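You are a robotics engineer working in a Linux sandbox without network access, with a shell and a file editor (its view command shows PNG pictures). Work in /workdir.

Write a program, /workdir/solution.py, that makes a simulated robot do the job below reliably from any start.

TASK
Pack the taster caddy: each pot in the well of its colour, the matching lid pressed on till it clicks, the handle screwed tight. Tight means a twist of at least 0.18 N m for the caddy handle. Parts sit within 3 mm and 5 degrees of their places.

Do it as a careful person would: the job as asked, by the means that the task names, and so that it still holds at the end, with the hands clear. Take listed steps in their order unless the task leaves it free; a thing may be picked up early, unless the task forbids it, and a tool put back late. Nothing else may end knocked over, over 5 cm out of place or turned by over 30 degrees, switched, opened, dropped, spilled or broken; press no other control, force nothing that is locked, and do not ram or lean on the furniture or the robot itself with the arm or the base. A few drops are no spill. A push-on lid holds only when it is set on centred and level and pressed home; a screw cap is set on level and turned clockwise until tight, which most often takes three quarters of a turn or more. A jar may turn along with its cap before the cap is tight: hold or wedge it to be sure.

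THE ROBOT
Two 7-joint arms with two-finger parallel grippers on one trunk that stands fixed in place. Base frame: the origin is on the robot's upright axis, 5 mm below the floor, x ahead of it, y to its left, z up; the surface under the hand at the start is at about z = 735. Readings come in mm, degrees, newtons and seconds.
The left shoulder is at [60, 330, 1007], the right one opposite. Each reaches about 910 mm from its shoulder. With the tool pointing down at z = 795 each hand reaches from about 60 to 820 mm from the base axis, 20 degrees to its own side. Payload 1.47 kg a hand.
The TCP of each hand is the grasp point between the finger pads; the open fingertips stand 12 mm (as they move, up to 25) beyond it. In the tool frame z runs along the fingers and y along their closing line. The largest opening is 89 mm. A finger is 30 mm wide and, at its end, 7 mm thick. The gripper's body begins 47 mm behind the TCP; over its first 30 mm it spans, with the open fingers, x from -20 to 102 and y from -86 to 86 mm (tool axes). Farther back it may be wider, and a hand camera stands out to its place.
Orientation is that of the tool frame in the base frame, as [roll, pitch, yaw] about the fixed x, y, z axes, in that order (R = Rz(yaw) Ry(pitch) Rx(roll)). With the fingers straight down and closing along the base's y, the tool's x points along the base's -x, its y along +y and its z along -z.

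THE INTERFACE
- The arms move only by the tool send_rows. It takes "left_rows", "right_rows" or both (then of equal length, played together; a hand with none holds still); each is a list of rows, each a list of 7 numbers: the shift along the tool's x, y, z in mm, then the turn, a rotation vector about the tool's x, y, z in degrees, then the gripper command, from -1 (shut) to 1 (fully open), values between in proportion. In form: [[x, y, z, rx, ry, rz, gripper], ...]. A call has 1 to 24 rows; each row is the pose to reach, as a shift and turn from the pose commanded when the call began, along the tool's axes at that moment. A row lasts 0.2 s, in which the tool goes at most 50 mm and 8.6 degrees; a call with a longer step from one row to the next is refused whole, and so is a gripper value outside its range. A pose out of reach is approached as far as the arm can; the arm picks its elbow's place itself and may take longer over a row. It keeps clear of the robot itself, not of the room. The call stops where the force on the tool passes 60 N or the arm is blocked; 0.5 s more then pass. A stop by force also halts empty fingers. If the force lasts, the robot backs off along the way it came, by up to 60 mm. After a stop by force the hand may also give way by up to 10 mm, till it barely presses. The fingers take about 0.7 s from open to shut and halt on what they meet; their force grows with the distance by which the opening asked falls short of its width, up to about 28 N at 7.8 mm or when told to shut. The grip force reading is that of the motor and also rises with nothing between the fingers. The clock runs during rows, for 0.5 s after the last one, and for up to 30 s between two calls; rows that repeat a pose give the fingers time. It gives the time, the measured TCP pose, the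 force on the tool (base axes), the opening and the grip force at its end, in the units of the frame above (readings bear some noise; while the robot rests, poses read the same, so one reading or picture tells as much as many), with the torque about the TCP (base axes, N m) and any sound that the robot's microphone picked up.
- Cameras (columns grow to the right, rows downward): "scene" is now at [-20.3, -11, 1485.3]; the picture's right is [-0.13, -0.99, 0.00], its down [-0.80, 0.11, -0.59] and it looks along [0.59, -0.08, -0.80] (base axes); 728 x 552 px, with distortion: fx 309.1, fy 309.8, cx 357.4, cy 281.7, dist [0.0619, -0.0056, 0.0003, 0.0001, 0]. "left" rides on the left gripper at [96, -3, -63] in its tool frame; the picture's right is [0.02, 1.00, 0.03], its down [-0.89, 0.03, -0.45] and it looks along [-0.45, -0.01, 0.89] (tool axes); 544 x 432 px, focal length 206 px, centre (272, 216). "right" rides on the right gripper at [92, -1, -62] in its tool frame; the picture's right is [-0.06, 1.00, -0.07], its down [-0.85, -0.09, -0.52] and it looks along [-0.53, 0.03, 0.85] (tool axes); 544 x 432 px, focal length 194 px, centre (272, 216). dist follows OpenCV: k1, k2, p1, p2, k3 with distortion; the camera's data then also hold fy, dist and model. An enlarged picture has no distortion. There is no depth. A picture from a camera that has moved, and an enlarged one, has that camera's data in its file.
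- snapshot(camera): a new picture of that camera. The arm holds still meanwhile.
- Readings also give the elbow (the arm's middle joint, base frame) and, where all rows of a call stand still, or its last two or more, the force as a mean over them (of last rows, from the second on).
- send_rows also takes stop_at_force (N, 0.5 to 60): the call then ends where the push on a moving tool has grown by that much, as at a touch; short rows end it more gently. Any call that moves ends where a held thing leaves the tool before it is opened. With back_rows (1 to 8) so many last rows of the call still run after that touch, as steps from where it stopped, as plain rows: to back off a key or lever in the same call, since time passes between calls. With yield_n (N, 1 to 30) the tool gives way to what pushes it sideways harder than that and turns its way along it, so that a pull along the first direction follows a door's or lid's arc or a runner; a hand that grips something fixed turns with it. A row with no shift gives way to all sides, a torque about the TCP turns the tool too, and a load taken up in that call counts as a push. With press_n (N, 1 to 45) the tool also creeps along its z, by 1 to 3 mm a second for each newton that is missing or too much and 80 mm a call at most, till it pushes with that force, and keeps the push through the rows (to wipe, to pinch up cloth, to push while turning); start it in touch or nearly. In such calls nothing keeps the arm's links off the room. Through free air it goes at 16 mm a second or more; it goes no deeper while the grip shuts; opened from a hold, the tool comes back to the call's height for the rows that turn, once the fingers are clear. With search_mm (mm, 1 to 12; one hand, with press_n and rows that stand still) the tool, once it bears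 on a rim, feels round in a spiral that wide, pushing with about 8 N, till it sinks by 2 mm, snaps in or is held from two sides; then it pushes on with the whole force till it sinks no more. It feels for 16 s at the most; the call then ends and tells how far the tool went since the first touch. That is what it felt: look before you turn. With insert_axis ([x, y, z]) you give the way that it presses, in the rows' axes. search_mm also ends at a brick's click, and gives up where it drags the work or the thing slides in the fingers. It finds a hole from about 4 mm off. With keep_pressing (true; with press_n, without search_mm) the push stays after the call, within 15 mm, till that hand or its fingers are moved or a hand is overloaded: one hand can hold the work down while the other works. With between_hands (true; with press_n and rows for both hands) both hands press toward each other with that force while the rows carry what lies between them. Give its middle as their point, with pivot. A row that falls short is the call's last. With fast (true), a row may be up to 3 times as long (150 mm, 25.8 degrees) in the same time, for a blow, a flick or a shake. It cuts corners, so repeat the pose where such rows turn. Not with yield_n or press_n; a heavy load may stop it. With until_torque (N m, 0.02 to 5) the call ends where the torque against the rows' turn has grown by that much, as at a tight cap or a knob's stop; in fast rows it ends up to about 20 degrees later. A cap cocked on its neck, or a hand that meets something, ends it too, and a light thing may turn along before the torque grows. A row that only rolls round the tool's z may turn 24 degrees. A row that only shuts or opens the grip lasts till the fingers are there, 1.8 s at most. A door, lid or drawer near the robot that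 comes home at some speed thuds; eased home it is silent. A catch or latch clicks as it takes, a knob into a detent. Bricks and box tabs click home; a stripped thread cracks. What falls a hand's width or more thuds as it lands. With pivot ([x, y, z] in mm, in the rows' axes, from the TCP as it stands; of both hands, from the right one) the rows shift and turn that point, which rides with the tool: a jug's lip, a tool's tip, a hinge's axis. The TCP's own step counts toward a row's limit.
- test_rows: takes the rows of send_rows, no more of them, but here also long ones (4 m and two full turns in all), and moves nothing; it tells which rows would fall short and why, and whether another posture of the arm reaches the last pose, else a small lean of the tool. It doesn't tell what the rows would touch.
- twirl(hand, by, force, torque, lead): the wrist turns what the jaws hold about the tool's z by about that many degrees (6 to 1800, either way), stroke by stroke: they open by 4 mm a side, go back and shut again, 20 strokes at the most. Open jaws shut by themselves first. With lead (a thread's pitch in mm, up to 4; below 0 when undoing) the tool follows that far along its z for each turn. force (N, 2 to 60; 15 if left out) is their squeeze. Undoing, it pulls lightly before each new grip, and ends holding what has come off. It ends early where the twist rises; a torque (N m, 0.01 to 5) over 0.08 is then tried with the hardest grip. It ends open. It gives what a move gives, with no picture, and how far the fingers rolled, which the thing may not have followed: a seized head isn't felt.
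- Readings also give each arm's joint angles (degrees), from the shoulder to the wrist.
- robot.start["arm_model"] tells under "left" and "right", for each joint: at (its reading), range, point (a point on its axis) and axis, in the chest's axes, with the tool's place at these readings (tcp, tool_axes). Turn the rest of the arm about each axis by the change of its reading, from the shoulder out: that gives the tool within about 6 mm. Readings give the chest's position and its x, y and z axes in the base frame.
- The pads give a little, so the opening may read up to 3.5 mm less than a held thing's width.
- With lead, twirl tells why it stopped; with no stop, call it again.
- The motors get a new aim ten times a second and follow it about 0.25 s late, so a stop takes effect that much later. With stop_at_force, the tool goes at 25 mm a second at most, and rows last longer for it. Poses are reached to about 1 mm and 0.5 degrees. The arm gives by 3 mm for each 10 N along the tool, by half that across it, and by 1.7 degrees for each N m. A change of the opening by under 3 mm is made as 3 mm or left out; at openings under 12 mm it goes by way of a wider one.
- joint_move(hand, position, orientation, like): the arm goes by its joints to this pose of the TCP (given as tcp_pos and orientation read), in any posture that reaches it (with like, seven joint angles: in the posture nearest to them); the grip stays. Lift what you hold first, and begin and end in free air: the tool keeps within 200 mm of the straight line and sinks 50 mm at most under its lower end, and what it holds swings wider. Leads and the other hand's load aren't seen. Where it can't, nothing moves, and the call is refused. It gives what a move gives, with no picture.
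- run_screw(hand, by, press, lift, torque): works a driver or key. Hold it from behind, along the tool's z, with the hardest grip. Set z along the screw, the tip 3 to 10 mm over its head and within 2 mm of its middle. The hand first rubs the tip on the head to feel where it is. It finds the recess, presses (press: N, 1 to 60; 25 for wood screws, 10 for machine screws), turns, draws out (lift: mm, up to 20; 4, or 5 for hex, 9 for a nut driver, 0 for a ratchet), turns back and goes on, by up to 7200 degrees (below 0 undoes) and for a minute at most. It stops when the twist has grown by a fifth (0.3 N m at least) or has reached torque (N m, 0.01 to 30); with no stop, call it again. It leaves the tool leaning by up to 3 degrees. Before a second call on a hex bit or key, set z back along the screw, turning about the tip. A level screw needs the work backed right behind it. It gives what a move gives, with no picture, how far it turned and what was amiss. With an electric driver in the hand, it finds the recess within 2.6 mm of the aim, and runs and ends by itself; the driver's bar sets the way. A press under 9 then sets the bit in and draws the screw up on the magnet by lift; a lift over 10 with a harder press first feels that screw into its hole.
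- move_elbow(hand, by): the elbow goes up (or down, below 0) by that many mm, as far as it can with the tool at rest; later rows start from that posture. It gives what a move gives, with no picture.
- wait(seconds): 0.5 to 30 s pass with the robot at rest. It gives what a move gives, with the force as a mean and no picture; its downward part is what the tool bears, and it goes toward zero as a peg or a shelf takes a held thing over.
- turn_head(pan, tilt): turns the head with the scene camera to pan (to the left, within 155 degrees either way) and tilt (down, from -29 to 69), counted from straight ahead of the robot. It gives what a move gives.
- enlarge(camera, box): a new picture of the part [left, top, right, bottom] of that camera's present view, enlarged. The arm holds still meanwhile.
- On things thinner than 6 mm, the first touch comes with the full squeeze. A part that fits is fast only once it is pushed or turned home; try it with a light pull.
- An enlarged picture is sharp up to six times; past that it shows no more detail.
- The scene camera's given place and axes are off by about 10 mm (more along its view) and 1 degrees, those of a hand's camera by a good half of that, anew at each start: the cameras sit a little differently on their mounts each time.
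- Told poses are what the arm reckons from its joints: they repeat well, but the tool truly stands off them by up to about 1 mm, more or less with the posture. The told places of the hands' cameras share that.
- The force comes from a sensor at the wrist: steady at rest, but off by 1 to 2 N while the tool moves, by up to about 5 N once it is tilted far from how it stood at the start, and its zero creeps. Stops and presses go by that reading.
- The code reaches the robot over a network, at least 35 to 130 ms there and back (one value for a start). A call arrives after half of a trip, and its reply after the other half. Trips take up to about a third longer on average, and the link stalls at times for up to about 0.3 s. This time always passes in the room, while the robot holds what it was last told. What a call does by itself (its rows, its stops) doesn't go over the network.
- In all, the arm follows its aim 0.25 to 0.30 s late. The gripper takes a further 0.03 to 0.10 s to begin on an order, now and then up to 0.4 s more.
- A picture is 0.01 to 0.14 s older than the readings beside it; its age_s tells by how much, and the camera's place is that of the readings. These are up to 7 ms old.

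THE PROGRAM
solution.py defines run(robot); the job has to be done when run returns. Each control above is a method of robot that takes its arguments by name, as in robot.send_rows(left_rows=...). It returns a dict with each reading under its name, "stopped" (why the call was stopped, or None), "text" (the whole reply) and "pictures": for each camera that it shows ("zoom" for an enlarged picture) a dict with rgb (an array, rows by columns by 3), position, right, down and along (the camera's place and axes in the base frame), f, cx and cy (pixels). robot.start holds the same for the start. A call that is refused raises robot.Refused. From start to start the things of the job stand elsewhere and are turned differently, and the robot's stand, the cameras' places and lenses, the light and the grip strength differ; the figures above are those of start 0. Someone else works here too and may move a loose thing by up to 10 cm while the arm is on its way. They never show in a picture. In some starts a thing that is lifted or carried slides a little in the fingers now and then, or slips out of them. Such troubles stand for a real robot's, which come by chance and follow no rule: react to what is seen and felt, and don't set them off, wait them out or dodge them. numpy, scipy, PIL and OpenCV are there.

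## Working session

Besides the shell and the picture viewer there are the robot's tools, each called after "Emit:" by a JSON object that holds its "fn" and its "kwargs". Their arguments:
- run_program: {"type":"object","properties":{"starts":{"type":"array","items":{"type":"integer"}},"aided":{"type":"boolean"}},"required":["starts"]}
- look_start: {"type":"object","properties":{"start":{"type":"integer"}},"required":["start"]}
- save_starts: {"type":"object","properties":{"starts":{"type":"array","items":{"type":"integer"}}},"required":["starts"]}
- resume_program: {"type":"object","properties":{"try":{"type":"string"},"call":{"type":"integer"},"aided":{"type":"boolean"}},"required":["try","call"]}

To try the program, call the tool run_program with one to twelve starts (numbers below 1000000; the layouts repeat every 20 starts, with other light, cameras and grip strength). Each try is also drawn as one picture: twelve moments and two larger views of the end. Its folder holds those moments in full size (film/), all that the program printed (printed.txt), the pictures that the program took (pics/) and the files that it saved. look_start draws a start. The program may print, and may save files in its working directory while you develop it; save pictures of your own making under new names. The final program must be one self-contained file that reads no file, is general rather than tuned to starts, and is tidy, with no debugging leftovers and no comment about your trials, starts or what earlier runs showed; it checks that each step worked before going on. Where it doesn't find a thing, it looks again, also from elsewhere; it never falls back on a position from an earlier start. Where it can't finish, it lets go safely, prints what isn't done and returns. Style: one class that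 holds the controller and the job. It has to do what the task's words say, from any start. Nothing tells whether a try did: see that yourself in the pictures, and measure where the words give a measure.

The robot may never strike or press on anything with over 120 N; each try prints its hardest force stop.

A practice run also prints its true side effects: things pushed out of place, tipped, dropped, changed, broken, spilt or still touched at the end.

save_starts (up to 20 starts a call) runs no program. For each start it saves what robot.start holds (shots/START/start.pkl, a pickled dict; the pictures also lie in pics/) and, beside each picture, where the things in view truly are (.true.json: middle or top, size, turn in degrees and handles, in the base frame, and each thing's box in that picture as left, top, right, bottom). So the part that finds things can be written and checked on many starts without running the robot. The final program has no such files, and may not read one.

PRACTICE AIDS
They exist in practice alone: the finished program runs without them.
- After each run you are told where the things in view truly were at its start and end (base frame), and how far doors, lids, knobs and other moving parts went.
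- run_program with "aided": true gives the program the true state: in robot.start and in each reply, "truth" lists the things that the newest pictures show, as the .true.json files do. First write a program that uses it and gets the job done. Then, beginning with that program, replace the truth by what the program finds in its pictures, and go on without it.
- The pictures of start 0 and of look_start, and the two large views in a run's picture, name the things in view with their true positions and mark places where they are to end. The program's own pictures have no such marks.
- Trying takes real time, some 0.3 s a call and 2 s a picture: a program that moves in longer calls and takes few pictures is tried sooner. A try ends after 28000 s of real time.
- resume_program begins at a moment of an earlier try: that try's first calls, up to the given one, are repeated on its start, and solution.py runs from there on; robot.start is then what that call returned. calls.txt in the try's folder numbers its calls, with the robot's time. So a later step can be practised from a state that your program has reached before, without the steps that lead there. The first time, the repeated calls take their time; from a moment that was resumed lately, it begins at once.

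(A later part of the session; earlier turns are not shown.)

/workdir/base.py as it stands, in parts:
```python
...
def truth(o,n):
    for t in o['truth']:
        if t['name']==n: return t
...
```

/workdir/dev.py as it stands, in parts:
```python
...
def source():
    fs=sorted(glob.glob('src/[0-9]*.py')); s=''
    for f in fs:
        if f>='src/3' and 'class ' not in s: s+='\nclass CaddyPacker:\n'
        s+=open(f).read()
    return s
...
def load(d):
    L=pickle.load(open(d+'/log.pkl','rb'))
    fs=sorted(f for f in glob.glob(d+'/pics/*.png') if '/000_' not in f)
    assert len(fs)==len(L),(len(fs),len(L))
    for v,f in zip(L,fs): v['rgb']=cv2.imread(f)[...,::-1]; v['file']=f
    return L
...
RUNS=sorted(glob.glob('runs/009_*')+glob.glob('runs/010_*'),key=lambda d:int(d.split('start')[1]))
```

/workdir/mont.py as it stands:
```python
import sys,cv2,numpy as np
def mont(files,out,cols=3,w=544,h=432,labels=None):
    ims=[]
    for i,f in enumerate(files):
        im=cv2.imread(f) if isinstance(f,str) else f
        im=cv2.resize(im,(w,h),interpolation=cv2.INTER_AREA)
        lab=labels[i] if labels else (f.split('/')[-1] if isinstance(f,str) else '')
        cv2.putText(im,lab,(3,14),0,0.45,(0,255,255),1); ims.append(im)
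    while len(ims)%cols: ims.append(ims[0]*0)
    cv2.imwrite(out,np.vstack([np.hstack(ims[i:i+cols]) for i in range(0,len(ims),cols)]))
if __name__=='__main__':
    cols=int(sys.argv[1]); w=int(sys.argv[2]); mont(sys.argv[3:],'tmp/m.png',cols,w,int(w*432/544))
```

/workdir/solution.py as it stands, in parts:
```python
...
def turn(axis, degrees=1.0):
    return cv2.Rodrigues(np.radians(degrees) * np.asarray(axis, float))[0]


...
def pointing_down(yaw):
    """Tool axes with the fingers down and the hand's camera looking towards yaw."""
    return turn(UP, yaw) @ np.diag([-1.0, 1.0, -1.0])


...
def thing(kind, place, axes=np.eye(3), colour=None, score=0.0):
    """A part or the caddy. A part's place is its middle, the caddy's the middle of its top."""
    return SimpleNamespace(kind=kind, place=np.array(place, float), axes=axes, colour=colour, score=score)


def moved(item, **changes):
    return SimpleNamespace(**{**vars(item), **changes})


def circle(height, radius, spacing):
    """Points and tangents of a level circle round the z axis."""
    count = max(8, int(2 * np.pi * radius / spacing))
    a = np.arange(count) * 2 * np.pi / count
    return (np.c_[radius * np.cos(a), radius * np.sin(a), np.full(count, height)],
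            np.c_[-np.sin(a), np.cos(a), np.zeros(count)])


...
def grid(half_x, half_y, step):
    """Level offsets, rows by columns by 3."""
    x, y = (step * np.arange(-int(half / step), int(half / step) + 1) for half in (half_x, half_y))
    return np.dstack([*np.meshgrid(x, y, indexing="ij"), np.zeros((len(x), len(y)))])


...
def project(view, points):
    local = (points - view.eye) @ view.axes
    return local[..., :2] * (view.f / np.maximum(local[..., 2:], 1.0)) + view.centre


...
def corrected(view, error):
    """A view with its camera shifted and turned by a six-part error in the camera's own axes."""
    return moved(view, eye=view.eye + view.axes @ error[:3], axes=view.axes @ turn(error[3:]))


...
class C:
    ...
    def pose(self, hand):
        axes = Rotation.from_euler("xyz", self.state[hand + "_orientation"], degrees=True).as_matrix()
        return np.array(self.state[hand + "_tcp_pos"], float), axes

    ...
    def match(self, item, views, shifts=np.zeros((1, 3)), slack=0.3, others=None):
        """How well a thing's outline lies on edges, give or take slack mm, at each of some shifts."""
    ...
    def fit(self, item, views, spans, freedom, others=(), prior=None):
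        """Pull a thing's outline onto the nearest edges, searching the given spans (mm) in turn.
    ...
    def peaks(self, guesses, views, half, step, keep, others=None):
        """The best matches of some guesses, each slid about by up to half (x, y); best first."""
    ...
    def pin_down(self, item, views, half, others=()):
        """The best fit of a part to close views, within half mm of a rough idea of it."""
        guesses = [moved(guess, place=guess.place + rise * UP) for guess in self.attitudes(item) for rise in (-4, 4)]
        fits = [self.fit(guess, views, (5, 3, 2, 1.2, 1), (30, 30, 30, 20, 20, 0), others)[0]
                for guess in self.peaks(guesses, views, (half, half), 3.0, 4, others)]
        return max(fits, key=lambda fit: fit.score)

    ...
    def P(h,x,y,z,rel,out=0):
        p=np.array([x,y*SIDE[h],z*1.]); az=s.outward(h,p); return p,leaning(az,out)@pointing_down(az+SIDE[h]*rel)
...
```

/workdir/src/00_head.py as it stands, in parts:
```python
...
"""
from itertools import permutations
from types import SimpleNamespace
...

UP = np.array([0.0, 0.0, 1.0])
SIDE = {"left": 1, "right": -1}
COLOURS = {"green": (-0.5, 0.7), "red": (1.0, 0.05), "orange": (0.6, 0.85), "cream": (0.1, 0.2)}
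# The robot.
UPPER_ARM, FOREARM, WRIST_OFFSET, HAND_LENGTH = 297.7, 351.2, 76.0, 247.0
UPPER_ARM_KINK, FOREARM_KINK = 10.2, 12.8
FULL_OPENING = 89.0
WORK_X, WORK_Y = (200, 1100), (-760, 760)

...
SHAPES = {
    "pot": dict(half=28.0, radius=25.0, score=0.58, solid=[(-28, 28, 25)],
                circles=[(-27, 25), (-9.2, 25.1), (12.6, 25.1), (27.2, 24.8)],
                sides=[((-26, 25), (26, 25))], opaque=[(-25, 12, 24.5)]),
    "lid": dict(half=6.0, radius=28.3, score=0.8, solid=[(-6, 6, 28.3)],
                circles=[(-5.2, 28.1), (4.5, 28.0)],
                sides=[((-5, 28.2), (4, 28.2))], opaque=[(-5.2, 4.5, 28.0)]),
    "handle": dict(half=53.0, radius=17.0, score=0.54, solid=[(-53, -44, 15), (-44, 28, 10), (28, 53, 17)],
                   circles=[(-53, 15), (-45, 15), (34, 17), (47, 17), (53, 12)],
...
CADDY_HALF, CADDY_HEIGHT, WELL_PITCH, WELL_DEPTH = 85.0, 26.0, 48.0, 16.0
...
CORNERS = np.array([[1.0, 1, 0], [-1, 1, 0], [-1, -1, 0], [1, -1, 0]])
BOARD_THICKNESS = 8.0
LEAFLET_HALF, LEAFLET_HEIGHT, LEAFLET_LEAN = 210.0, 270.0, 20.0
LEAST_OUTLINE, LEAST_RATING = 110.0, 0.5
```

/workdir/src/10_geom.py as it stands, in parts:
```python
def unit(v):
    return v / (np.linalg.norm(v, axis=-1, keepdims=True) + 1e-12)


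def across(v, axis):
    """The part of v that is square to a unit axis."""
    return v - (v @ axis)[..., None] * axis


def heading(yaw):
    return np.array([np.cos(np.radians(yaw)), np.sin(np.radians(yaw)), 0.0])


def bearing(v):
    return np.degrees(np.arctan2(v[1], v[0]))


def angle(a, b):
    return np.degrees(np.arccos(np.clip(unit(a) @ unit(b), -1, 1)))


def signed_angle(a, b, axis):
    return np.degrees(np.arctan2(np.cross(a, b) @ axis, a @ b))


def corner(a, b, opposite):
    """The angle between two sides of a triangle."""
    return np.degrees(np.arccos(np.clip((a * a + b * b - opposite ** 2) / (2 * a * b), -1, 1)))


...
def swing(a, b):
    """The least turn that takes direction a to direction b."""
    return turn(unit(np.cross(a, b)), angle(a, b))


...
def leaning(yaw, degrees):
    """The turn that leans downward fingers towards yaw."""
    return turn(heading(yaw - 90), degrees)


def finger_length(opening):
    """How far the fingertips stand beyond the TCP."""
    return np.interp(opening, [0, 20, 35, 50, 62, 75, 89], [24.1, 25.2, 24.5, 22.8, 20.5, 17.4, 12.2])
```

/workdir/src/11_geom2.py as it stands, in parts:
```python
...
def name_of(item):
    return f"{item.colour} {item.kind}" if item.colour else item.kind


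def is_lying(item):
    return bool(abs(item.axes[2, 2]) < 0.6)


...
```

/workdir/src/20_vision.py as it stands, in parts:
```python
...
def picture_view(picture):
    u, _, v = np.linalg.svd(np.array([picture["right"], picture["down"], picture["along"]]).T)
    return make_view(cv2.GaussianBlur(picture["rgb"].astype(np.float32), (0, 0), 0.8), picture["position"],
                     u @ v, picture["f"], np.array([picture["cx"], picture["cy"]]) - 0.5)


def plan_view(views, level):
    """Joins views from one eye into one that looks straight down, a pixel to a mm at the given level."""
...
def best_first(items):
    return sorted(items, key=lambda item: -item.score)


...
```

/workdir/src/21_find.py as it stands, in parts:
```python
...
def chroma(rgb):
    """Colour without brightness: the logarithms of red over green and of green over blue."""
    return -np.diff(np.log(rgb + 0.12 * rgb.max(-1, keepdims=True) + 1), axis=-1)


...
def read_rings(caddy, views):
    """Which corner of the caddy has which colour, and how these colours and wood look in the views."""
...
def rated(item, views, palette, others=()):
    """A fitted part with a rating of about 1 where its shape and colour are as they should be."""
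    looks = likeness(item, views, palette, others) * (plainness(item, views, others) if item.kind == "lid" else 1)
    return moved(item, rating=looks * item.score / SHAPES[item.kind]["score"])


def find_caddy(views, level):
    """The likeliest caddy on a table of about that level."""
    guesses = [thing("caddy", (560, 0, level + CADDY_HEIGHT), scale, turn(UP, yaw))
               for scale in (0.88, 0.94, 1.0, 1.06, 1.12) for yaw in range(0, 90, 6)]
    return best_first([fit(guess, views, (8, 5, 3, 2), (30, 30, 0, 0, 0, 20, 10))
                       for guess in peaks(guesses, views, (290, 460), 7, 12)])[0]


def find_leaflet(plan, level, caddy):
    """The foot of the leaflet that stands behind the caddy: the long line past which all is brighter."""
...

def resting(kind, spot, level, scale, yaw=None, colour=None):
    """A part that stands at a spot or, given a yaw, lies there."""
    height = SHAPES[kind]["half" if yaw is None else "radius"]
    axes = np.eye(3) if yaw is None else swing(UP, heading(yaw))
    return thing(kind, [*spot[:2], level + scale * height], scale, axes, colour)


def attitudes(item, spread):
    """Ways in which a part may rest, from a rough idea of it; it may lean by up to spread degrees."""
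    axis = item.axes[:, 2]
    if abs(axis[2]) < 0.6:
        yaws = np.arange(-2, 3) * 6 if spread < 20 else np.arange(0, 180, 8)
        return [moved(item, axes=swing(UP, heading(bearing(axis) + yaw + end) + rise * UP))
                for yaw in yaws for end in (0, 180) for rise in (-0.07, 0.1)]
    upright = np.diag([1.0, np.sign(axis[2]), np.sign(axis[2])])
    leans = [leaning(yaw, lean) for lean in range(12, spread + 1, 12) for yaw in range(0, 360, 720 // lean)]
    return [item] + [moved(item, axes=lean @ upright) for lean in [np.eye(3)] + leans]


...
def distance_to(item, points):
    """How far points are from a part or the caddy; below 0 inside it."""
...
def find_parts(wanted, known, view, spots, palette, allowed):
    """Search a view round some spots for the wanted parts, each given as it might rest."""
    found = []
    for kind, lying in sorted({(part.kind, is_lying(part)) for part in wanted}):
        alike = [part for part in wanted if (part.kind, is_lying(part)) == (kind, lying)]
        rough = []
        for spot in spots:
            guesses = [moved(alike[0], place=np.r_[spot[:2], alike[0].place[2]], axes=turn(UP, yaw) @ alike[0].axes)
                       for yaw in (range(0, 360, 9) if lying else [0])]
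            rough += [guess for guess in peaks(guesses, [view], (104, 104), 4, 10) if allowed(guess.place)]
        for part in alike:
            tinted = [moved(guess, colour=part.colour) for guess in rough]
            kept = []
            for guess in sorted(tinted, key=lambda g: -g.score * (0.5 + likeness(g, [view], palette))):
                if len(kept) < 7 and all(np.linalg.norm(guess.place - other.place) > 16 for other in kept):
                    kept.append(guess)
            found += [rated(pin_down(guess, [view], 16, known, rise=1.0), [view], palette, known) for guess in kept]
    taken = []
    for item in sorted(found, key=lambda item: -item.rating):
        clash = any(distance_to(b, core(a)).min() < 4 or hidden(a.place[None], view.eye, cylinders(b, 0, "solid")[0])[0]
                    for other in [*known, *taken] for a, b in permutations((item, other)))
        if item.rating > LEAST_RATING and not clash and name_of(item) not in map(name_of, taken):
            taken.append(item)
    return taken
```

```bash
cd /workdir
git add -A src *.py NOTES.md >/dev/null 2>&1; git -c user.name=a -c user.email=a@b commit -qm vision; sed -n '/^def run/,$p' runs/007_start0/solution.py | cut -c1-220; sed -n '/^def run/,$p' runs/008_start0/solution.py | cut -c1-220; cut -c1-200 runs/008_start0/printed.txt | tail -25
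```

```text
def run(robot):
    b=B(robot); h='right'; s=1.07; N='caddy handle'
    r=b.go('left',[400,400,1050],down(0))
    az=np.radians(68); ax=np.array([np.cos(az)*.9925,np.sin(az)*.9925,.122]); c=np.array([426,-352,758.])+ax*8
    R=down(68,7)
    b.go(h,[426,-352,900],down(-150),g=0); b.go(h,c+[0,0,80],R); b.go(h,c-R@[0,0,15],R,step=15)
    b.grip(h,0); show(b,h,'grip',N)
    b.go(h,c+[0,0,100],R,step=15); zoom(b,h,c+[0,0,85],80)
    R=down(-70,1.3); b.go(h,[440,-40,850],down(-180)); b.go(h,[440,-40,800],R); b.go(h,[440,-40,755],R,step=3,stop_at_force=3); show(b,h,'laid',N)
    b.grip(h,32); show(b,h,'open',N)
    arc(b,h,lambda t:np.array([440,-40,735.3+3+15*abs(np.sin(np.radians(t)))])+down(-70)@[14*np.tan(np.radians(-t))*.3,0,0],np.array([0,0,25.]),-70,0,-50); show(b,h,'tilted',N)
    b.grip(h,0); show(b,h,'grip',N); zoom(b,h,None,None)
    p,R=b.pose(h); b.go(h,p+[0,0,80],R,step=15); q=p+R@[0,0,22]+[0,0,80]
    arc(b,h,lambda t:q,np.array([0,0,22.]),-70,-50,38.7,14); show(b,h,'upright',N); print(b.last['right_joint angles'])
    p,R=b.pose(h); b.go(h,p-[0,0,45],R,step=3,stop_at_force=3); show(b,h,'stood',N)
    robot.enlarge(camera='scene',box=[230,220,430,370])
    b.grip(h,50); show(b,h,'open',N); p,R=b.pose(h); b.go(h,p-R@[0,0,100],R,step=20); show(b,h,'away',N)
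    t=truth(robot.snapshot(camera=h),N); c=np.array(t['centre']); top=t['foot_top_z'][1]
    R=down(0); b.go(h,[c[0],c[1],top+50],R,g=.2); zoom(b,h,c,80); b.go(h,[c[0],c[1],top-10],R,step=15); b.go(h,[c[0],c[1],top-10],R)
    b.grip(h,0); show(b,h,'grip',N); b.go(h,[c[0],c[1],top+45],R,step=15); show(b,h,'lift',N)
    b.go(h,[601.25,-33.4,top+45],R); b.go(h,[601.25,-33.4,top+37],R); show(b,h,'over',N); zoom(b,h,[601,-33,800],70)
    b.go(h,[601.25,-33.4,top+10],R,step=2,stop_at_force=3); show(b,h,'touch',N)
    b.send(h,[[0,0,0,0,0,0,-1]]*5,press_n=6); show(b,h,'press',N); zoom(b,h,[601,-33,780],50)
    for k in range(6):
        b.send(h,[[0,0,0,0,0,8*i,-1] for i in range(1,7)],press_n=6,until_torque=0.12); show(b,h,'turn',N); print(truth(b.last,'taster caddy'))
        if b.last['stopped']: break
def run(robot):
    b=B(robot); h='right'; s=1.07; N='caddy handle'
    b.last=robot.wait(seconds=0.5); b.g[h]=-1
    for k in range(3):
        b.last=robot.twirl(hand=h,by=720,force=25,lead=1.5,torque=0.25); show(b,h,'twirl',N); print(truth(robot.snapshot(camera=h),'taster caddy'), b.last['right_orientation'])
        print({k:v for k,v in b.last.items() if k not in('text','truth') and not k.startswith(('left','right_'))})
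        if b.last['stopped']: break
    b.grip(h,0)
    p,R=b.pose(h)
    for k in range(8):
        b.send(h,[[0,0,0,0,0,i*.7,-1] for i in range(1,4)],press_n=12); show(b,h,'turn',N); print(truth(b.last,'taster caddy')['yaw'],b.last['right_orientation'])
twirl 121.3 [600.1, -33.0, 870.8] F [0.4, 0.6, 0.2] T [-0.09, 0.06, 0.0] w 53.6 0.0 ['fingers rolled: 720.0', 'strokes: 5'] {'centre': [600.0, -33.0, 821.0], 'yaw': 163.0, 'tilt': 0, 'foot_top_z': [76
{'name': 'taster caddy', 'centre': [600.0, -33.0, 757.0], 'size': [182.0, 182.0, 43.0], 'yaw': -163.0, 'tilt': 0, 'foot_top_z': [735.0, 778.0]} [-179.9, 0.8, -107.9]
{'stopped': None, 't': 121.3, 'chest position': [-0.1, -0.1, 1007.0], 'chest axes': [[1.0, 0.0, 0.0], [0.0, 1.0, 0.0], [0.0, 0.0, 1.0]], 'head pan, tilt': [-7.7, 53.6], 'fingers rolled': 720.0, 'strok
twirl 156.7 [601.0, -33.4, 870.2] F [0.1, 0.3, 0.2] T [-0.04, 0.01, 0.0] w 53.6 0.1 ['fingers rolled: 236.0', 'strokes: 4', 'stopped: the twist at the wrist rose to the torque asked for'] {'centre': [
{'name': 'taster caddy', 'centre': [601.0, -33.0, 757.0], 'size': [182.0, 182.0, 43.0], 'yaw': -168.0, 'tilt': 0, 'foot_top_z': [735.0, 778.0]} [-179.5, -1.0, 58.4]
{'stopped': 'the twist at the wrist rose to the torque asked for', 't': 156.7, 'chest position': [-0.1, -0.1, 1007.0], 'chest axes': [[1.0, 0.0, 0.0], [0.0, 1.0, 0.0], [0.0, 0.0, 1.0]], 'head pan, til
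turn 159.9 [601.1, -33.3, 870.3] F [-6.7, -4.5, 13.8] T [-0.03, 0.17, 0.24] w 36.0 27.5 [] {'centre': [601.0, -33.0, 820.0], 'yaw': -92.0, 'tilt': 0, 'foot_top_z': [763.0, 877.0]}
-168.0 [-179.5, -1.2, 56.8]
turn 161.1 [601.1, -33.2, 870.2] F [-6.0, -3.5, 12.3] T [0.05, 0.15, 0.26] w 36.0 27.9 [] {'centre': [601.0, -33.0, 820.0], 'yaw': -94.0, 'tilt': 0, 'foot_top_z': [763.0, 877.0]}
-168.0 [-179.6, -1.3, 54.6]
turn 162.4 [601.4, -32.9, 870.2] F [-5.5, -2.9, 11.8] T [-0.2, -0.04, 0.28] w 36.0 28.7 [] {'centre': [601.0, -33.0, 820.0], 'yaw': -96.0, 'tilt': 0, 'foot_top_z': [763.0, 877.0]}
-169.0 [-179.6, -1.3, 52.8]
turn 163.7 [601.7, -32.4, 870.1] F [-2.2, -1.5, 10.5] T [-0.15, -0.08, 0.5] w 36.0 27.9 [] {'centre': [601.0, -33.0, 820.0], 'yaw': -96.0, 'tilt': 0, 'foot_top_z': [763.0, 877.0]}
-169.0 [-179.7, -1.4, 50.9]
turn 164.9 [602.1, -32.0, 870.0] F [-2.9, -2.0, 11.5] T [-0.15, -0.07, 0.44] w 36.0 27.4 [] {'centre': [601.0, -33.0, 820.0], 'yaw': -96.0, 'tilt': 0, 'foot_top_z': [763.0, 877.0]}
-169.0 [-179.9, -1.6, 48.8]
turn 166.2 [602.5, -31.7, 869.8] F [-2.0, -0.4, 11.3] T [-0.13, -0.03, 0.42] w 36.0 27.7 [] {'centre': [601.0, -33.0, 820.0], 'yaw': -96.0, 'tilt': 0, 'foot_top_z': [763.0, 877.0]}
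-169.0 [-179.8, -1.6, 46.6]
turn 167.5 [602.6, -31.6, 869.5] F [-2.5, -0.4, 11.7] T [-0.16, -0.07, 0.36] w 35.6 26.1 [] {'centre': [601.0, -33.0, 820.0], 'yaw': -96.0, 'tilt': 0, 'foot_top_z': [763.0, 877.0]}
-169.0 [-179.6, -1.3, 44.4]
turn 168.7 [602.8, -31.5, 869.3] F [-0.3, 0.0, 10.5] T [-0.09, -0.1, 0.26] w 35.6 26.2 [] {'centre': [601.0, -33.0, 820.0], 'yaw': -96.0, 'tilt': 0, 'foot_top_z': [763.0, 877.0]}
-169.0 [-179.6, -1.3, 42.2]bash: git: command not found
```

```bash
cd /workdir
python3 - <<'E'
s=open('/workdir/src/00_head.py').read()
s=s.replace("UPPER_ARM, FOREARM,",'SHOULDER = {hand: np.array([60.0, 330.0 * side, 1007.0]) for hand, side in SIDE.items()}\nUPPER_ARM, FOREARM,')
s=s.replace("UP = np.array([0.0, 0.0, 1.0])","AHEAD, LEFT, UP = np.eye(3)")
s=s.replace("WORK_X, WORK_Y = (200, 1100), (-760, 760)","WORK_X, WORK_Y, ROUGH_LEVEL = (200, 1100), (-760, 760), 735.0\nSAFE_HEIGHT = 88.0")
s=s.replace("from itertools import permutations","from itertools import permutations, product")
open('/workdir/src/00_head.py','w').write(s)
s=open('/workdir/src/10_geom.py').read()
s=s[:s.index("\ndef finger_length")]
open('/workdir/src/10_geom.py','w').write(s)
E
cat > src/12_arm.py <<'E'


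def posture(hand, place, axes):
    """The elbow-up joint angles for a pose, and its ease: how far the arm stays inside its limits."""
    z, side = axes[:, 2], SIDE[hand]
    forearm = heading(bearing(place - SHOULDER[hand]))
    for _ in range(3):
        out = unit(across(forearm, z))
        wrist = place - HAND_LENGTH * z - WRIST_OFFSET * out - SHOULDER[hand]
        span, yaw, slope = np.linalg.norm(wrist), bearing(wrist), angle(wrist, UP)
        upper = slope - corner(span, UPPER_ARM, FOREARM) - UPPER_ARM_KINK
        lower = slope + corner(span, FOREARM, UPPER_ARM) + FOREARM_KINK
        forearm = leaning(yaw, -lower) @ UP
    bend = angle(forearm, z) * np.sign(forearm @ out)
    twist = signed_angle(heading(yaw + 90), np.cross(forearm, z), forearm)
    roll = signed_angle(out, axes[:, 0], -z)
    ease = min(UPPER_ARM + FOREARM - 8 - span, span - 200, 166 - abs(roll), bend - 14, 100 - abs(twist))
    return np.array([-side * yaw, upper, 0, lower - upper, -side * twist, bend, side * roll]), ease


def pose_of(hand, joints):
    """The tool's pose at some joint angles."""
    side = SIDE[hand]
    upper = turn(UP, -side * joints[0]) @ turn(LEFT, joints[1]) @ turn(UP, -side * joints[2])
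    lower = upper @ turn(LEFT, joints[3])
    wrist = lower @ turn(UP, -side * joints[4]) @ turn(LEFT, joints[5])
    place = (SHOULDER[hand] + UPPER_ARM * upper @ turn(LEFT, UPPER_ARM_KINK) @ UP
             + FOREARM * lower @ turn(LEFT, -FOREARM_KINK) @ UP + wrist @ [-WRIST_OFFSET, 0, HAND_LENGTH])
    return place, wrist @ turn(UP, 180 - side * joints[6])


def straight_way(hand, start, end, step):
    """Poses on the straight way from one pose to another, rolling round the side that the wrist allows."""
    yaws, leans, rolls = [], [], []
    for place, axes in (start, end):
        yaws.append(bearing(-swing(axes[:, 2], -UP) @ axes[:, 0]))
        leans.append(turn_vector(pointing_down(yaws[-1]).T @ axes))
        joints = posture(hand, place, axes)[0]
        rolls.append(SIDE[hand] * (joints[6] - joints[0]))
    roll = (yaws[1] - yaws[0] + 180) % 360 - 180
    length = np.linalg.norm(end[0] - start[0])
    if abs(roll) > 10 or length > 150:
        roll += 360 * round((rolls[1] - rolls[0] - roll) / 360)
    count = int(max(length / step, np.hypot(roll, np.linalg.norm(leans[1] - leans[0])) / 6.5)) + 1
    return [(start[0] + k * (end[0] - start[0]),
             pointing_down(yaws[0] + k * roll) @ turn(leans[0] + k * (leans[1] - leans[0])))
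            for k in np.arange(1, count + 1) / count]


def raised(pose, by):
    return pose[0] + by * UP, pose[1]


def finger_length(opening):
    """How far the fingertips stand beyond the TCP."""
    return np.interp(opening, [0, 20, 35, 50, 62, 75, 89], [24.1, 25.2, 24.5, 22.8, 20.5, 17.4, 12.2])


def hand_balls(opening):
    """Balls (x, y, z, radius) in the tool's frame that fill the fingers, the hand's body and its camera."""
    y, z = opening / 2, finger_length(opening)
    half = [(x, y + 3.5, z - 3.5, 3.6) for x in (-12.5, -6, 0, 6, 12.5)]
    half += [(x, y + 7, z - back, 7) for x in (-9, 0, 9) for back in (13, 22, 31, 40)]
    half += [(0, y + 10, z - 54, 15), (0, y + 35, z - 76, 17), (0, 28, -70, 25), (-10, 12, -110, 48)]
    middle = [(0, 0, -70, 25), (92, 0, -75, 26), (60, 0, -105, 14), (0, 0, -175, 48), (0, 0, -245, 60)]
    return np.vstack([half, np.array(half) * [1, -1, 1, 1], middle])


def lowest(pose, balls):
    """The height of the lowest point of some balls that ride on the tool."""
    return (pose[0][2] + balls[:, :3] @ pose[1][2] - balls[:, 3]).min()
E
cat >> src/10_geom.py <<'E'

def turn_vector(axes):
    return Rotation.from_matrix(axes).as_rotvec(degrees=True)

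E
cat > src/22_ground.py <<'E'


def find_boards(plan, level, caddy, parts, palette):
    """For each pixel of a plan view, how far inside one of the wooden boards it is; below 0 outside."""
    wood = chroma(cv2.blur(plan.rgb, (3, 3))).sum(2) > palette["wood"].sum() - 0.47
    covered = np.zeros(wood.shape, np.uint8)
    for item in [caddy, *parts]:
        cv2.fillConvexPoly(covered, cv2.convexHull(project(plan, hull(item)).astype(np.int32)), 1)
    covered = cv2.dilate(covered, np.ones((9, 9)))
    wood = wood[tuple(ndimage.distance_transform_edt(covered, return_distances=False, return_indices=True))]
    count, labels, _, middles = cv2.connectedComponentsWithStats(np.uint8(ndimage.distance_transform_edt(wood) > 55))
    near = [k for k in range(1, count) if np.linalg.norm(middles[k] - project(plan, caddy.place)) < 430]
    boards = wood & (ndimage.distance_transform_edt(~np.isin(labels, near)) < 85)
    return np.float32(ndimage.distance_transform_edt(boards) - ndimage.distance_transform_edt(~boards))


def hull(item):
    """Points on the outer edges of a part or the caddy."""
    if item.kind == "caddy":
        local = np.vstack([CADDY_HALF * CORNERS, CADDY_HALF * CORNERS - CADDY_HEIGHT * UP])
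    else:
        local = np.vstack([circle(height, radius, 9)[0] for *ends, radius in SHAPES[item.kind]["solid"] for height in ends])
    return item.place + item.scale * local @ item.axes.T


def relocate_caddy(caddy, views, half, others=(), swivel=0):
    """The caddy fitted anew on its table, within half mm and swivel degrees of where it was."""
    guesses = [moved(caddy, axes=turn(UP, yaw) @ caddy.axes) for yaw in range(-swivel, swivel + 1, 3)]
    return best_first([fit(guess, views, (4, 2.5, 1.5, 1), (20, 20, 0, 0, 0, 10), others)
                       for guess in [caddy] + peaks(guesses, views, (half, half), 4, 4, others)])[0]


def calibrate_on(caddy, views, freedom):
    """The caddy and a hand camera's error, fitted together to views from several sides."""
    guesses = [moved(caddy, place=caddy.place + up * UP, scale=caddy.scale * (1 + size / 100))
               for up in {-freedom[2], 0, freedom[2]} for size in {-freedom[6], 0, freedom[6]}]
    return best_first([fit(guess, views, (12, 9, 7, 5, 3, 2, 1.2, 1.2), (*freedom, *HAND_CAMERA_DOUBT), prior=caddy)
                       for guess in peaks(guesses, views, (24, 24), 8, 4)])[0]
E
sed -i 's/^SAFE_HEIGHT = 88.0/SAFE_HEIGHT = 88.0\nHAND_CAMERA_DOUBT, SCENE_CAMERA_DOUBT = (5, 5, 6, 0.6, 0.6, 0.6), (15, 15, 15, 1, 1, 1)/' src/00_head.py
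cat > t_arm.py <<'E'
from dev import *
st=pickle.load(open('shots/0/start.pkl','rb'))
for h in SIDE:
    p,R=pose_of(h,st[h+'_joint angles']); print(p,st[h+'_tcp_pos'],R.ravel())
    p=np.array([600,50,850.]); R=leaning(40,25)@pointing_down(120); q,e=posture(h,p,R); a,b=pose_of(h,q); print(q,e,a-p,turn_vector(b.T@R))
t=time.time(); [posture(h,p,R) for _ in range(1000)]; print(time.time()-t)
sc=pickle.load(open('tmp/scene.pkl','rb')); ims=[]; rng=np.random.default_rng(1)
for d in RUNS:
    L=load(d); e,cad=sc[d]; tiles=[corrected(picture_view(v),e) for v in L if v['tag']=='tile']; lv=cad.place[2]-26*cad.scale; plan=plan_view(tiles,lv)
    wells,pal=read_rings(cad,[plan]); P=[]
    for t in L[0]['truth']:
        k='handle' if 'handle' in t['name'] else 'lid' if 'pot lid' in t['name'] else 'pot' if 'cracker' in t['name'] else None
        if k: P.append(pin_down(resting(k,t['centre'],lv+6,cad.scale,0 if k=='handle' else None),[plan],12,spread=24,rise=1))
    b=find_boards(plan,lv,cad,P,pal); im=np.uint8(plan.rgb[...,::-1]*1.3+0).copy(); im[np.abs(b)<2.5]=(255,255,0); ims.append(im[700:0:-1,1400:120:-1])
    s=''
    for h in SIDE:
        if d.endswith('t6') and h=='right': continue
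        V=[picture_view(v) for v in L if v['camera']==h and v['tag']=='taster caddy']; t0=time.time()
        g=moved(cad,place=cad.place+[*rng.uniform(-14,14,2),rng.choice([-13,13])],scale=cad.scale*rng.choice([.95,1.05]),axes=turn(UP,rng.choice([-2,2]))@cad.axes)
        c=calibrate_on(g,V,(30,30,10,0,0,10,4)); s+=f' | {c.score:.2f} {c.place-cad.place} {c.scale/cad.scale:.3f} {time.time()-t0:.1f}s'
    print(d,s)
mont(ims[:12],'tmp/m.png',3,512,280,[d[9:] for d in RUNS])
E
python3 t_arm.py
```

```text
[458.13  69.27 984.95] [457.8, 69.3, 984.5] [-1. -0.  0. -0.  1.  0. -0.  0. -1.]
[ 34.42  29.73   0.    99.91 -33.05  48.28  -4.82] 34.27540673942761 [-1.13 -0.75 -0.63] [ 0.    0.   -1.13]
[ 389.16 -250.9  1077.18] [388.9, -250.6, 1077.2] [-1. -0.  0. -0.  1. -0. -0. -0. -1.]
[ 34.95  30.24   0.   105.58   6.44  19.38  90.09] 5.381456422562433 [ 0.5  -0.84 -0.07] [ 0.    0.   -0.74]
0.19629549980163574
runs/010_start0  | 0.86 [ 1.09  0.16 -1.46] 1.000 0.8s | 0.88 [ 0.6  -0.26 -1.36] 1.000 0.9s
runs/010_start1  | 0.86 [-0.21 -0.51 -0.42] 1.003 0.8s | 0.87 [ 0.32 -0.49 -0.62] 0.997 0.8s
runs/010_start2  | 0.84 [ 0.24  0.64 -3.12] 1.002 0.8s | 0.86 [ 0.67  0.82 -0.99] 0.989 0.8s
runs/010_start3  | 0.77 [-0.83  0.66 -5.51] 1.017 0.8s | 0.85 [-0.44  0.06 -0.88] 1.002 0.8s
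runs/010_start4  | 0.83 [-1.21  0.94 -1.44] 1.006 0.8s | 0.86 [ 0.04 -0.97 -0.3 ] 1.004 0.8s
runs/010_start5  | 0.85 [-0.28  0.44 -1.27] 0.994 0.8s | 0.86 [ 0.4  -0.41 -4.18] 0.990 0.8s
runs/010_start6  | 0.84 [ 0.62  0.37 -0.5 ] 1.012 0.8s
runs/009_start7  | 0.85 [-0.28  0.04  0.04] 1.000 0.7s | 0.85 [ 0.8  -0.01  0.02] 0.991 0.8s
runs/010_start8  | 0.86 [-0.83 -0.64 -2.05] 0.991 0.8s | 0.87 [-1.02 -0.4  -0.02] 1.004 0.8s
runs/010_start9  | 0.86 [-0.56  0.78 -0.57] 1.008 0.8s | 0.86 [-0.06  0.23 -0.01] 1.010 0.8s
runs/010_start12  | 0.83 [-1.2   0.14 -1.04] 1.011 0.8s | 0.85 [-0.99  0.15 -1.02] 1.000 0.8s
runs/010_start15  | 0.87 [ 0.08  0.72 -2.07] 1.007 0.8s | 0.86 [-0.54  0.99 -0.43] 1.000 0.8s
runs/010_start17  | 0.83 [ 0.3   0.83 -0.41] 1.003 0.9s | 0.78 [ 0.25 -0.02 -1.62] 1.000 0.9s
runs/009_start19  | 0.85 [-0.55  0.09 -0.39] 1.002 0.9s | 0.84 [-0.75 -0.39 -0.03] 0.994 0.9s
```

View /workdir/tmp/m.png

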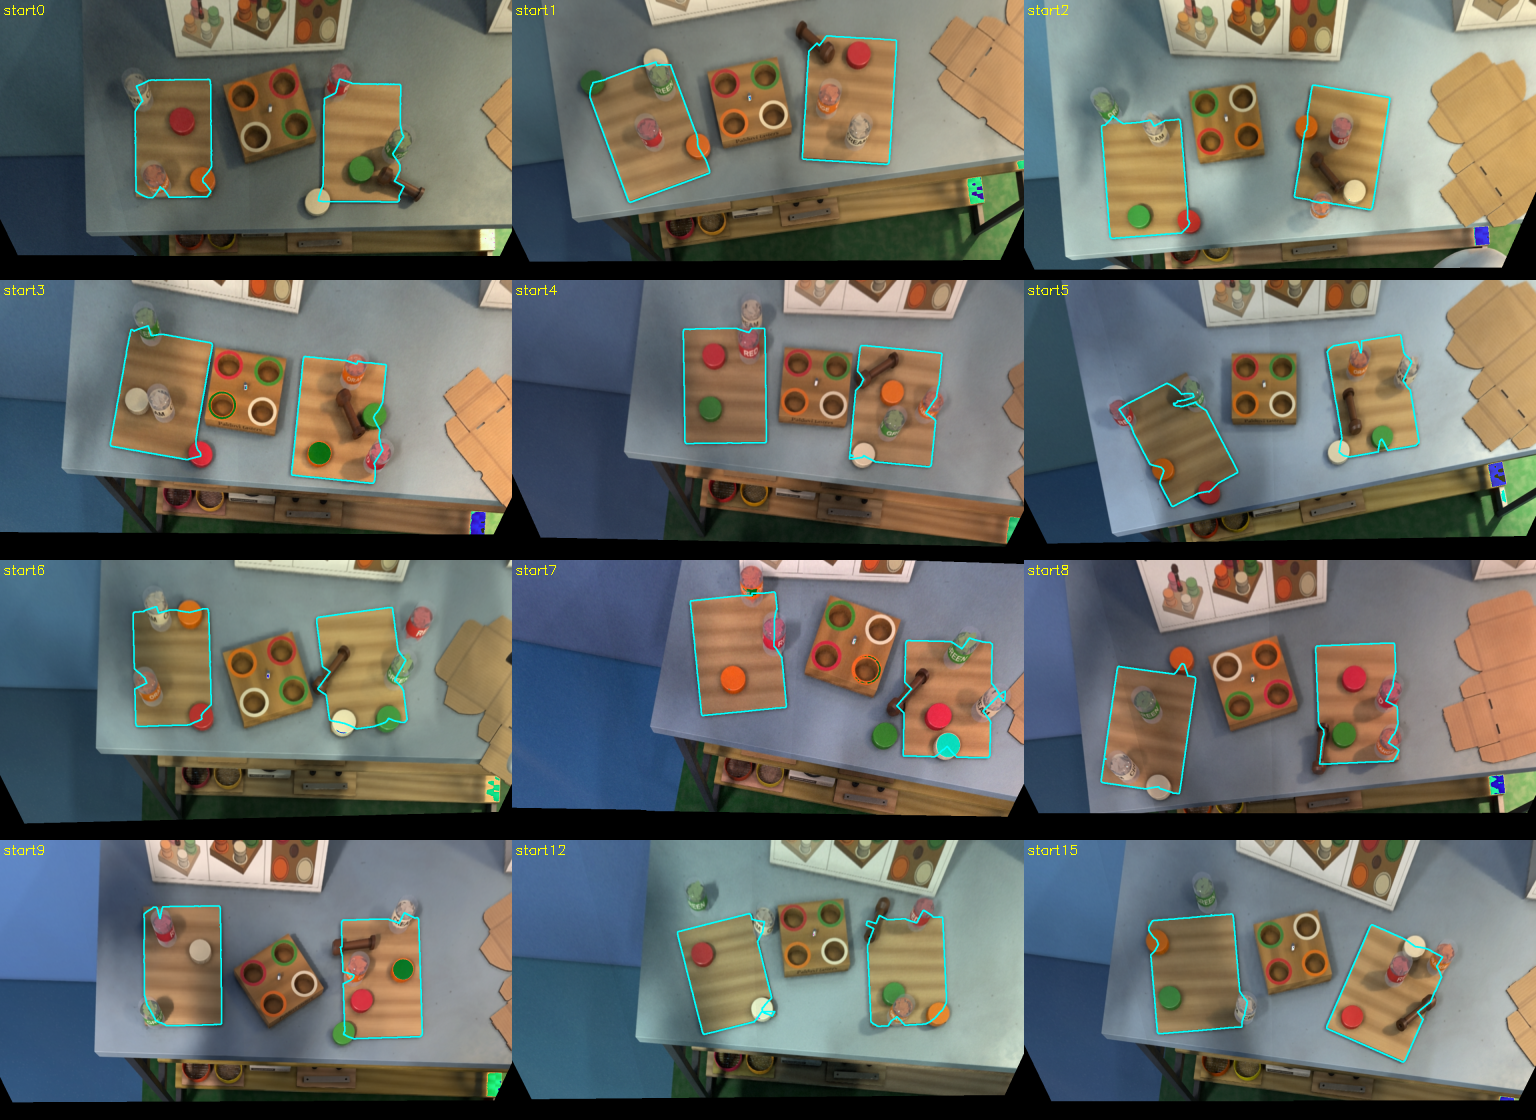

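```bash
cd /workdir && python3 - <<'E'
s=open('/workdir/src/22_ground.py').read()
s=s.replace('"""For each pixel of a plan view, how far inside one of the wooden boards it is; below 0 outside."""','"""The wooden boards beside the caddy, as rectangles with their half sides."""')
a=s.index("    count, labels, _, middles"); b=s.index("def hull")
s=s[:a]+'''    labels, count = ndimage.label(ndimage.distance_transform_edt(wood) > 55)
    boards = []
    for label in range(1, count + 1):
        middle, sides, yaw = cv2.minAreaRect(np.argwhere(labels == label).astype(np.int32))
        board = thing("board", np.add([*middle, level], [WORK_X[0], WORK_Y[0], 0]), 1, turn(UP, yaw))
        if np.linalg.norm(board.place - caddy.place) < 430 and min(sides) > 30 and max(sides) < 240:
            boards.append(moved(board, half=np.array(sides) / 2 + 54))
    return boards


def inside_boards(boards, points):
    """How far points lie inside the outline of any of the boards; below 0 outside."""
    depths = [(board.half - np.abs((points - board.place) @ board.axes)[..., :2]).min(-1) for board in boards]
    return np.max([np.full(points.shape[:-1], -1000.0), *depths], axis=0)


def distance_to_leaflet(leaflet, points):
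    local = (points - leaflet.place) @ leaflet.axes
    return np.max([-local @ turn(LEFT, LEAFLET_LEAN)[:, 0], np.abs(local[..., 1]) - LEAFLET_HALF,
                   local[..., 2] - LEAFLET_HEIGHT], axis=0)


'''+s[b:]
open('/workdir/src/22_ground.py','w').write(s)
E
cat > src/23_grips.py <<'E'


def grips_for(part, to_stand):
    """The ways to hold a part. In each, the fingers are tilted about their closing line, their
    anchor point lies at a height on the part's axis, and they come with a certain opening."""
    s = part.scale
    if part.kind == "lid":
        width = 56.5 * s
        ways = [(tilt, -7 * np.sign(tilt), 0, 1.3 - 6 * s + 0.14 * abs(tilt) + up, abs(tilt) / 4 + up ** 2 / 2.5)
                for tilt in (0, 10, -10, 20, -20, 30) for up in (0, 2.5, 5.5)]
    elif part.kind == "pot":
        width = 50 * s
        if is_lying(part):
            ways = [(-45, 0, 10, 10 * s, 0)] if to_stand else [(tilt, 0, 14, 0, 0) for tilt in (-90, 90)]
        else:
            ways = [(tilt, 0, 12, up * s, abs(tilt) / 6 + up / 5 - 2)
                    for tilt in (0, 14, -14, 28, -28, 42) for up in (11, 20)]
    elif is_lying(part):
        width = 19 * s
        ways = [(-40, 0, 0, -12 * s, 0)] if to_stand else [(tilt, 0, 10, 4 * s, 0) for tilt in (-90, 90)]
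    else:
        width, ways = 33.6 * s, [(0, 0, 18, 40 * s, 0)]
    slacks = ((28, 0), (22, 1)) if part.kind == "handle" and to_stand else ((16, 0), (7, 4))
    return [SimpleNamespace(axes=pointing_down(0) @ turn(LEFT, tilt), height=height, width=width, cost=cost + more,
                            anchor=np.array([x, 0, finger_length(width) - back]), opening=width + slack)
            for tilt, x, back, height, cost in ways for slack, more in slacks]


def holding(part, grip):
    """The tool's pose in which a grip holds a part."""
    axes = part.axes @ grip.axes
    return part.place + grip.height * part.axes[:, 2] - axes @ grip.anchor, axes


def spins(part, grip):
    """The part turned about its own axis in all the ways that let a grip come from above."""
    axis = part.axes[:, 2]
    if is_lying(part):
        x = unit(across(-UP, axis)) * np.sign(grip.axes[0, 2])
        return [moved(part, axes=np.array([x, np.cross(axis, x), axis]).T)]
    return [moved(part, axes=swing(UP, axis) @ turn(UP, yaw)) for yaw in range(0, 360, 12)]


def in_frame(part, pose):
    """A part's place and axes as seen from the tool."""
    return moved(part, place=(part.place - pose[0]) @ pose[1], axes=pose[1].T @ part.axes)


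def from_frame(part, pose):
    return moved(part, place=pose[0] + pose[1] @ part.place, axes=pose[1] @ part.axes)
E
cat > src/30_motion.py <<'E'
    """Finds the kit, moves the arms and packs the caddy. A step that fails raises RuntimeError."""

    def __init__(self, robot):
        self.robot, self.state = robot, robot.start
        self.sounds = []
        self.opening = dict.fromkeys(SIDE, FULL_OPENING)
        self.parked = set()
        self.mounts = {}
        for hand in SIDE:
            view, (place, axes) = picture_view(robot.start["pictures"][hand]), self.pose(hand)
            self.mounts[hand] = moved(view, eye=(view.eye - place) @ axes, axes=axes.T @ view.axes)
        self.scene = None
        self.camera_error, self.palette = {}, {}
        self.level, self.caddy, self.wells, self.leaflet, self.boards = ROUGH_LEVEL, None, {}, None, []
        self.parts, self.packed, self.fallen = {}, set(), set()
        self.held = None

    # ------------------------------------------------------------------ moving

    def note(self, reply):
        """Keep the readings and the sounds of a reply."""
        self.state = reply
        self.sounds += [line for line in reply["text"].splitlines() if line.startswith("heard")]
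        return reply

    def pose(self, hand):
        axes = Rotation.from_euler("xyz", self.state[hand + "_orientation"], degrees=True).as_matrix()
        return np.array(self.state[hand + "_tcp_pos"], float), axes

    def send(self, hand, poses, **options):
        """One call that takes the tool through the given poses. Gives why it stopped, if it did."""
        here, axes = self.pose(hand)
        grip = float(np.clip(2 * self.opening[hand] / FULL_OPENING - 1, -1, 1))
        rows = [[*((p - here) @ axes).tolist(), *turn_vector(axes.T @ r).tolist(), grip] for p, r in poses]
        reply = self.note(self.robot.send_rows(**{hand + "_rows": rows}, **options))
        if self.held and reply[self.held.hand + "_width"] < self.held.grip.width - 6:
            name, self.held = name_of(self.held), None
            self.fallen.add(name)
            raise RuntimeError(f"the {name} slipped out of the fingers")
        return reply["stopped"]

    def move(self, hand, pose, step=30.0, within=2.5):
        """Go straight to a pose through free air."""
        for _ in range(6):
            self.send(hand, straight_way(hand, self.pose(hand), pose, step)[:24])
            here, axes = self.pose(hand)
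            off = np.linalg.norm(here - pose[0]), np.linalg.norm(turn_vector(axes.T @ pose[1]))
            if off[0] < within and off[1] < 1.5:
                return
        if off[0] > 4 or off[1] > 3:
            raise RuntimeError(f"the {hand} hand didn't get where it was sent")

    def feel(self, hand, pose, force=3.0, step=2.0):
        """Go slowly towards a pose until the tool touches something. Tells whether it did."""
        step = max(step, np.linalg.norm(pose[0] - self.pose(hand)[0]) / 23.5)
        return bool(self.send(hand, straight_way(hand, self.pose(hand), pose, step)[:24], stop_at_force=force))

    def press(self, hand, force, rows=6, **options):
        """Push straight down with a force."""
        pose = self.pose(hand)
        self.send(hand, [pose] * rows, press_n=force, insert_axis=(-pose[1][2]).tolist(), **options)

    def set_opening(self, hand, opening):
        """Open or shut the fingers where they are. Gives the width that they come to."""
        if abs(opening - self.opening[hand]) > 0.5:
            self.opening[hand] = opening
            self.send(hand, [self.pose(hand)])
        return self.state[hand + "_width"]

    def room(self, points, skip=None):
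        """How far points are from the caddy, the leaflet and all parts but the one named."""
        gaps = [distance_to(item, points) for item in [self.caddy, *self.parts.values()]
                if item and name_of(item) != skip]
        if self.leaflet:
            gaps.append(distance_to_leaflet(self.leaflet, points) - (6 if "scene" in self.camera_error else 40))
        return np.min([np.full(points.shape[:-1], 1000.0), *gaps], axis=0)

    def gaps(self, poses, balls, skip=None):
        """At each pose, the least gap from balls that ride on the tool to the things, and to the ground."""
        points = np.array([place + balls[:, :3] @ axes.T for place, axes in poses])
        ground = self.level + BOARD_THICKNESS * (inside_boards(self.boards, points) > -7)
        return (self.room(points, skip) - balls[:, 3]).min(1), (points[..., 2] - balls[:, 3] - ground).min(1)

    def rise(self, hand):
        """Draw the empty hand up until it is above the things round it."""
        pose, balls = self.pose(hand), hand_balls(self.opening[hand])
        for by in max(self.level + SAFE_HEIGHT - lowest(pose, balls), 0) + np.arange(0, 90, 10):
            if self.gaps([raised(pose, by)], balls)[0][0] > 22:
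                break
        if by > 3:
            self.move(hand, raised(pose, by), step=15, within=8)

    def refuge(self, hand, pose, by):
        """A pose above the given one, drawn in as far as the arm's reach needs."""
        place, axes = raised(pose, by)
        inward = heading(bearing(SHOULDER[hand] - place))
        for pull in range(0, 200, 10):
            if posture(hand, place + pull * inward, axes)[1] > 5 and self.gaps(
                    [(place + pull * inward, axes)], np.array([[0, 0, -75, 120]]))[0][0] > 15:
                return place + pull * inward, axes
        return place, axes

    def travel(self, hand, pose):
        """Take the empty hand to a pose by its joints, by a higher way where the direct one isn't clear."""
        self.rise(hand)
        balls = hand_balls(self.opening[hand])
        least = min(self.gaps([self.pose(hand), pose], balls)[0].min() - 4, 20)
        routes = []
        for by in (0, 40, 100, 170):
            stops = [self.refuge(hand, end, by) for end in (self.pose(hand), pose) if by] + [pose]
            joints = [np.array(self.state[hand + "_joint angles"])] + [posture(hand, *stop)[0] for stop in stops]
            way = [pose_of(hand, q) for a, b in zip(joints, joints[1:]) for q in np.linspace(a, b, 25)]
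            things, ground = self.gaps(way, balls)
            routes.append((min(things.min() - least, ground.min() - SAFE_HEIGHT + 18, 0), stops, joints[1:]))
        _, stops, joints = max(routes, key=lambda route: route[0])
        self.parked.discard(hand)
        for (place, axes), like in zip(stops, joints):
            orientation = Rotation.from_matrix(axes).as_euler("xyz", degrees=True)
            try:
                self.note(self.robot.joint_move(hand=hand, position=place.tolist(),
                                                orientation=orientation.tolist(), like=like.tolist()))
            except self.robot.Refused:
                self.move(hand, (place, axes))
            if np.linalg.norm(self.pose(hand)[0] - place) > 10:
                raise RuntimeError(f"the {hand} arm was stopped on its way")

    def park(self, hands):
        """Take hands out to their sides, clear of the work and of the head's sight."""
        for hand in hands:
            if hand not in self.parked:
                self.travel(hand, (np.array([250.0, 690 * SIDE[hand], 1030]), pointing_down(170 * SIDE[hand])))
                self.parked.add(hand)

    def bring(self, hand, pose):
        """Bring a hand to the work, with the other one out of its way."""
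        self.park([other for other in SIDE if other != hand])
        self.travel(hand, pose)

    def carry(self, pose):
        """Lift the held part just over what is in the way, and take the tool to a pose."""
        hand, start = self.held.hand, self.pose(self.held.hand)
        load = hull(self.held)
        balls = np.vstack([hand_balls(self.held.grip.width), np.c_[load, np.zeros(len(load))]])
        middle = (start[0] + pose[0]) / 2
        routes = []
        for lift, back in product(range(0, 130, 8), (0, 60, 140)):
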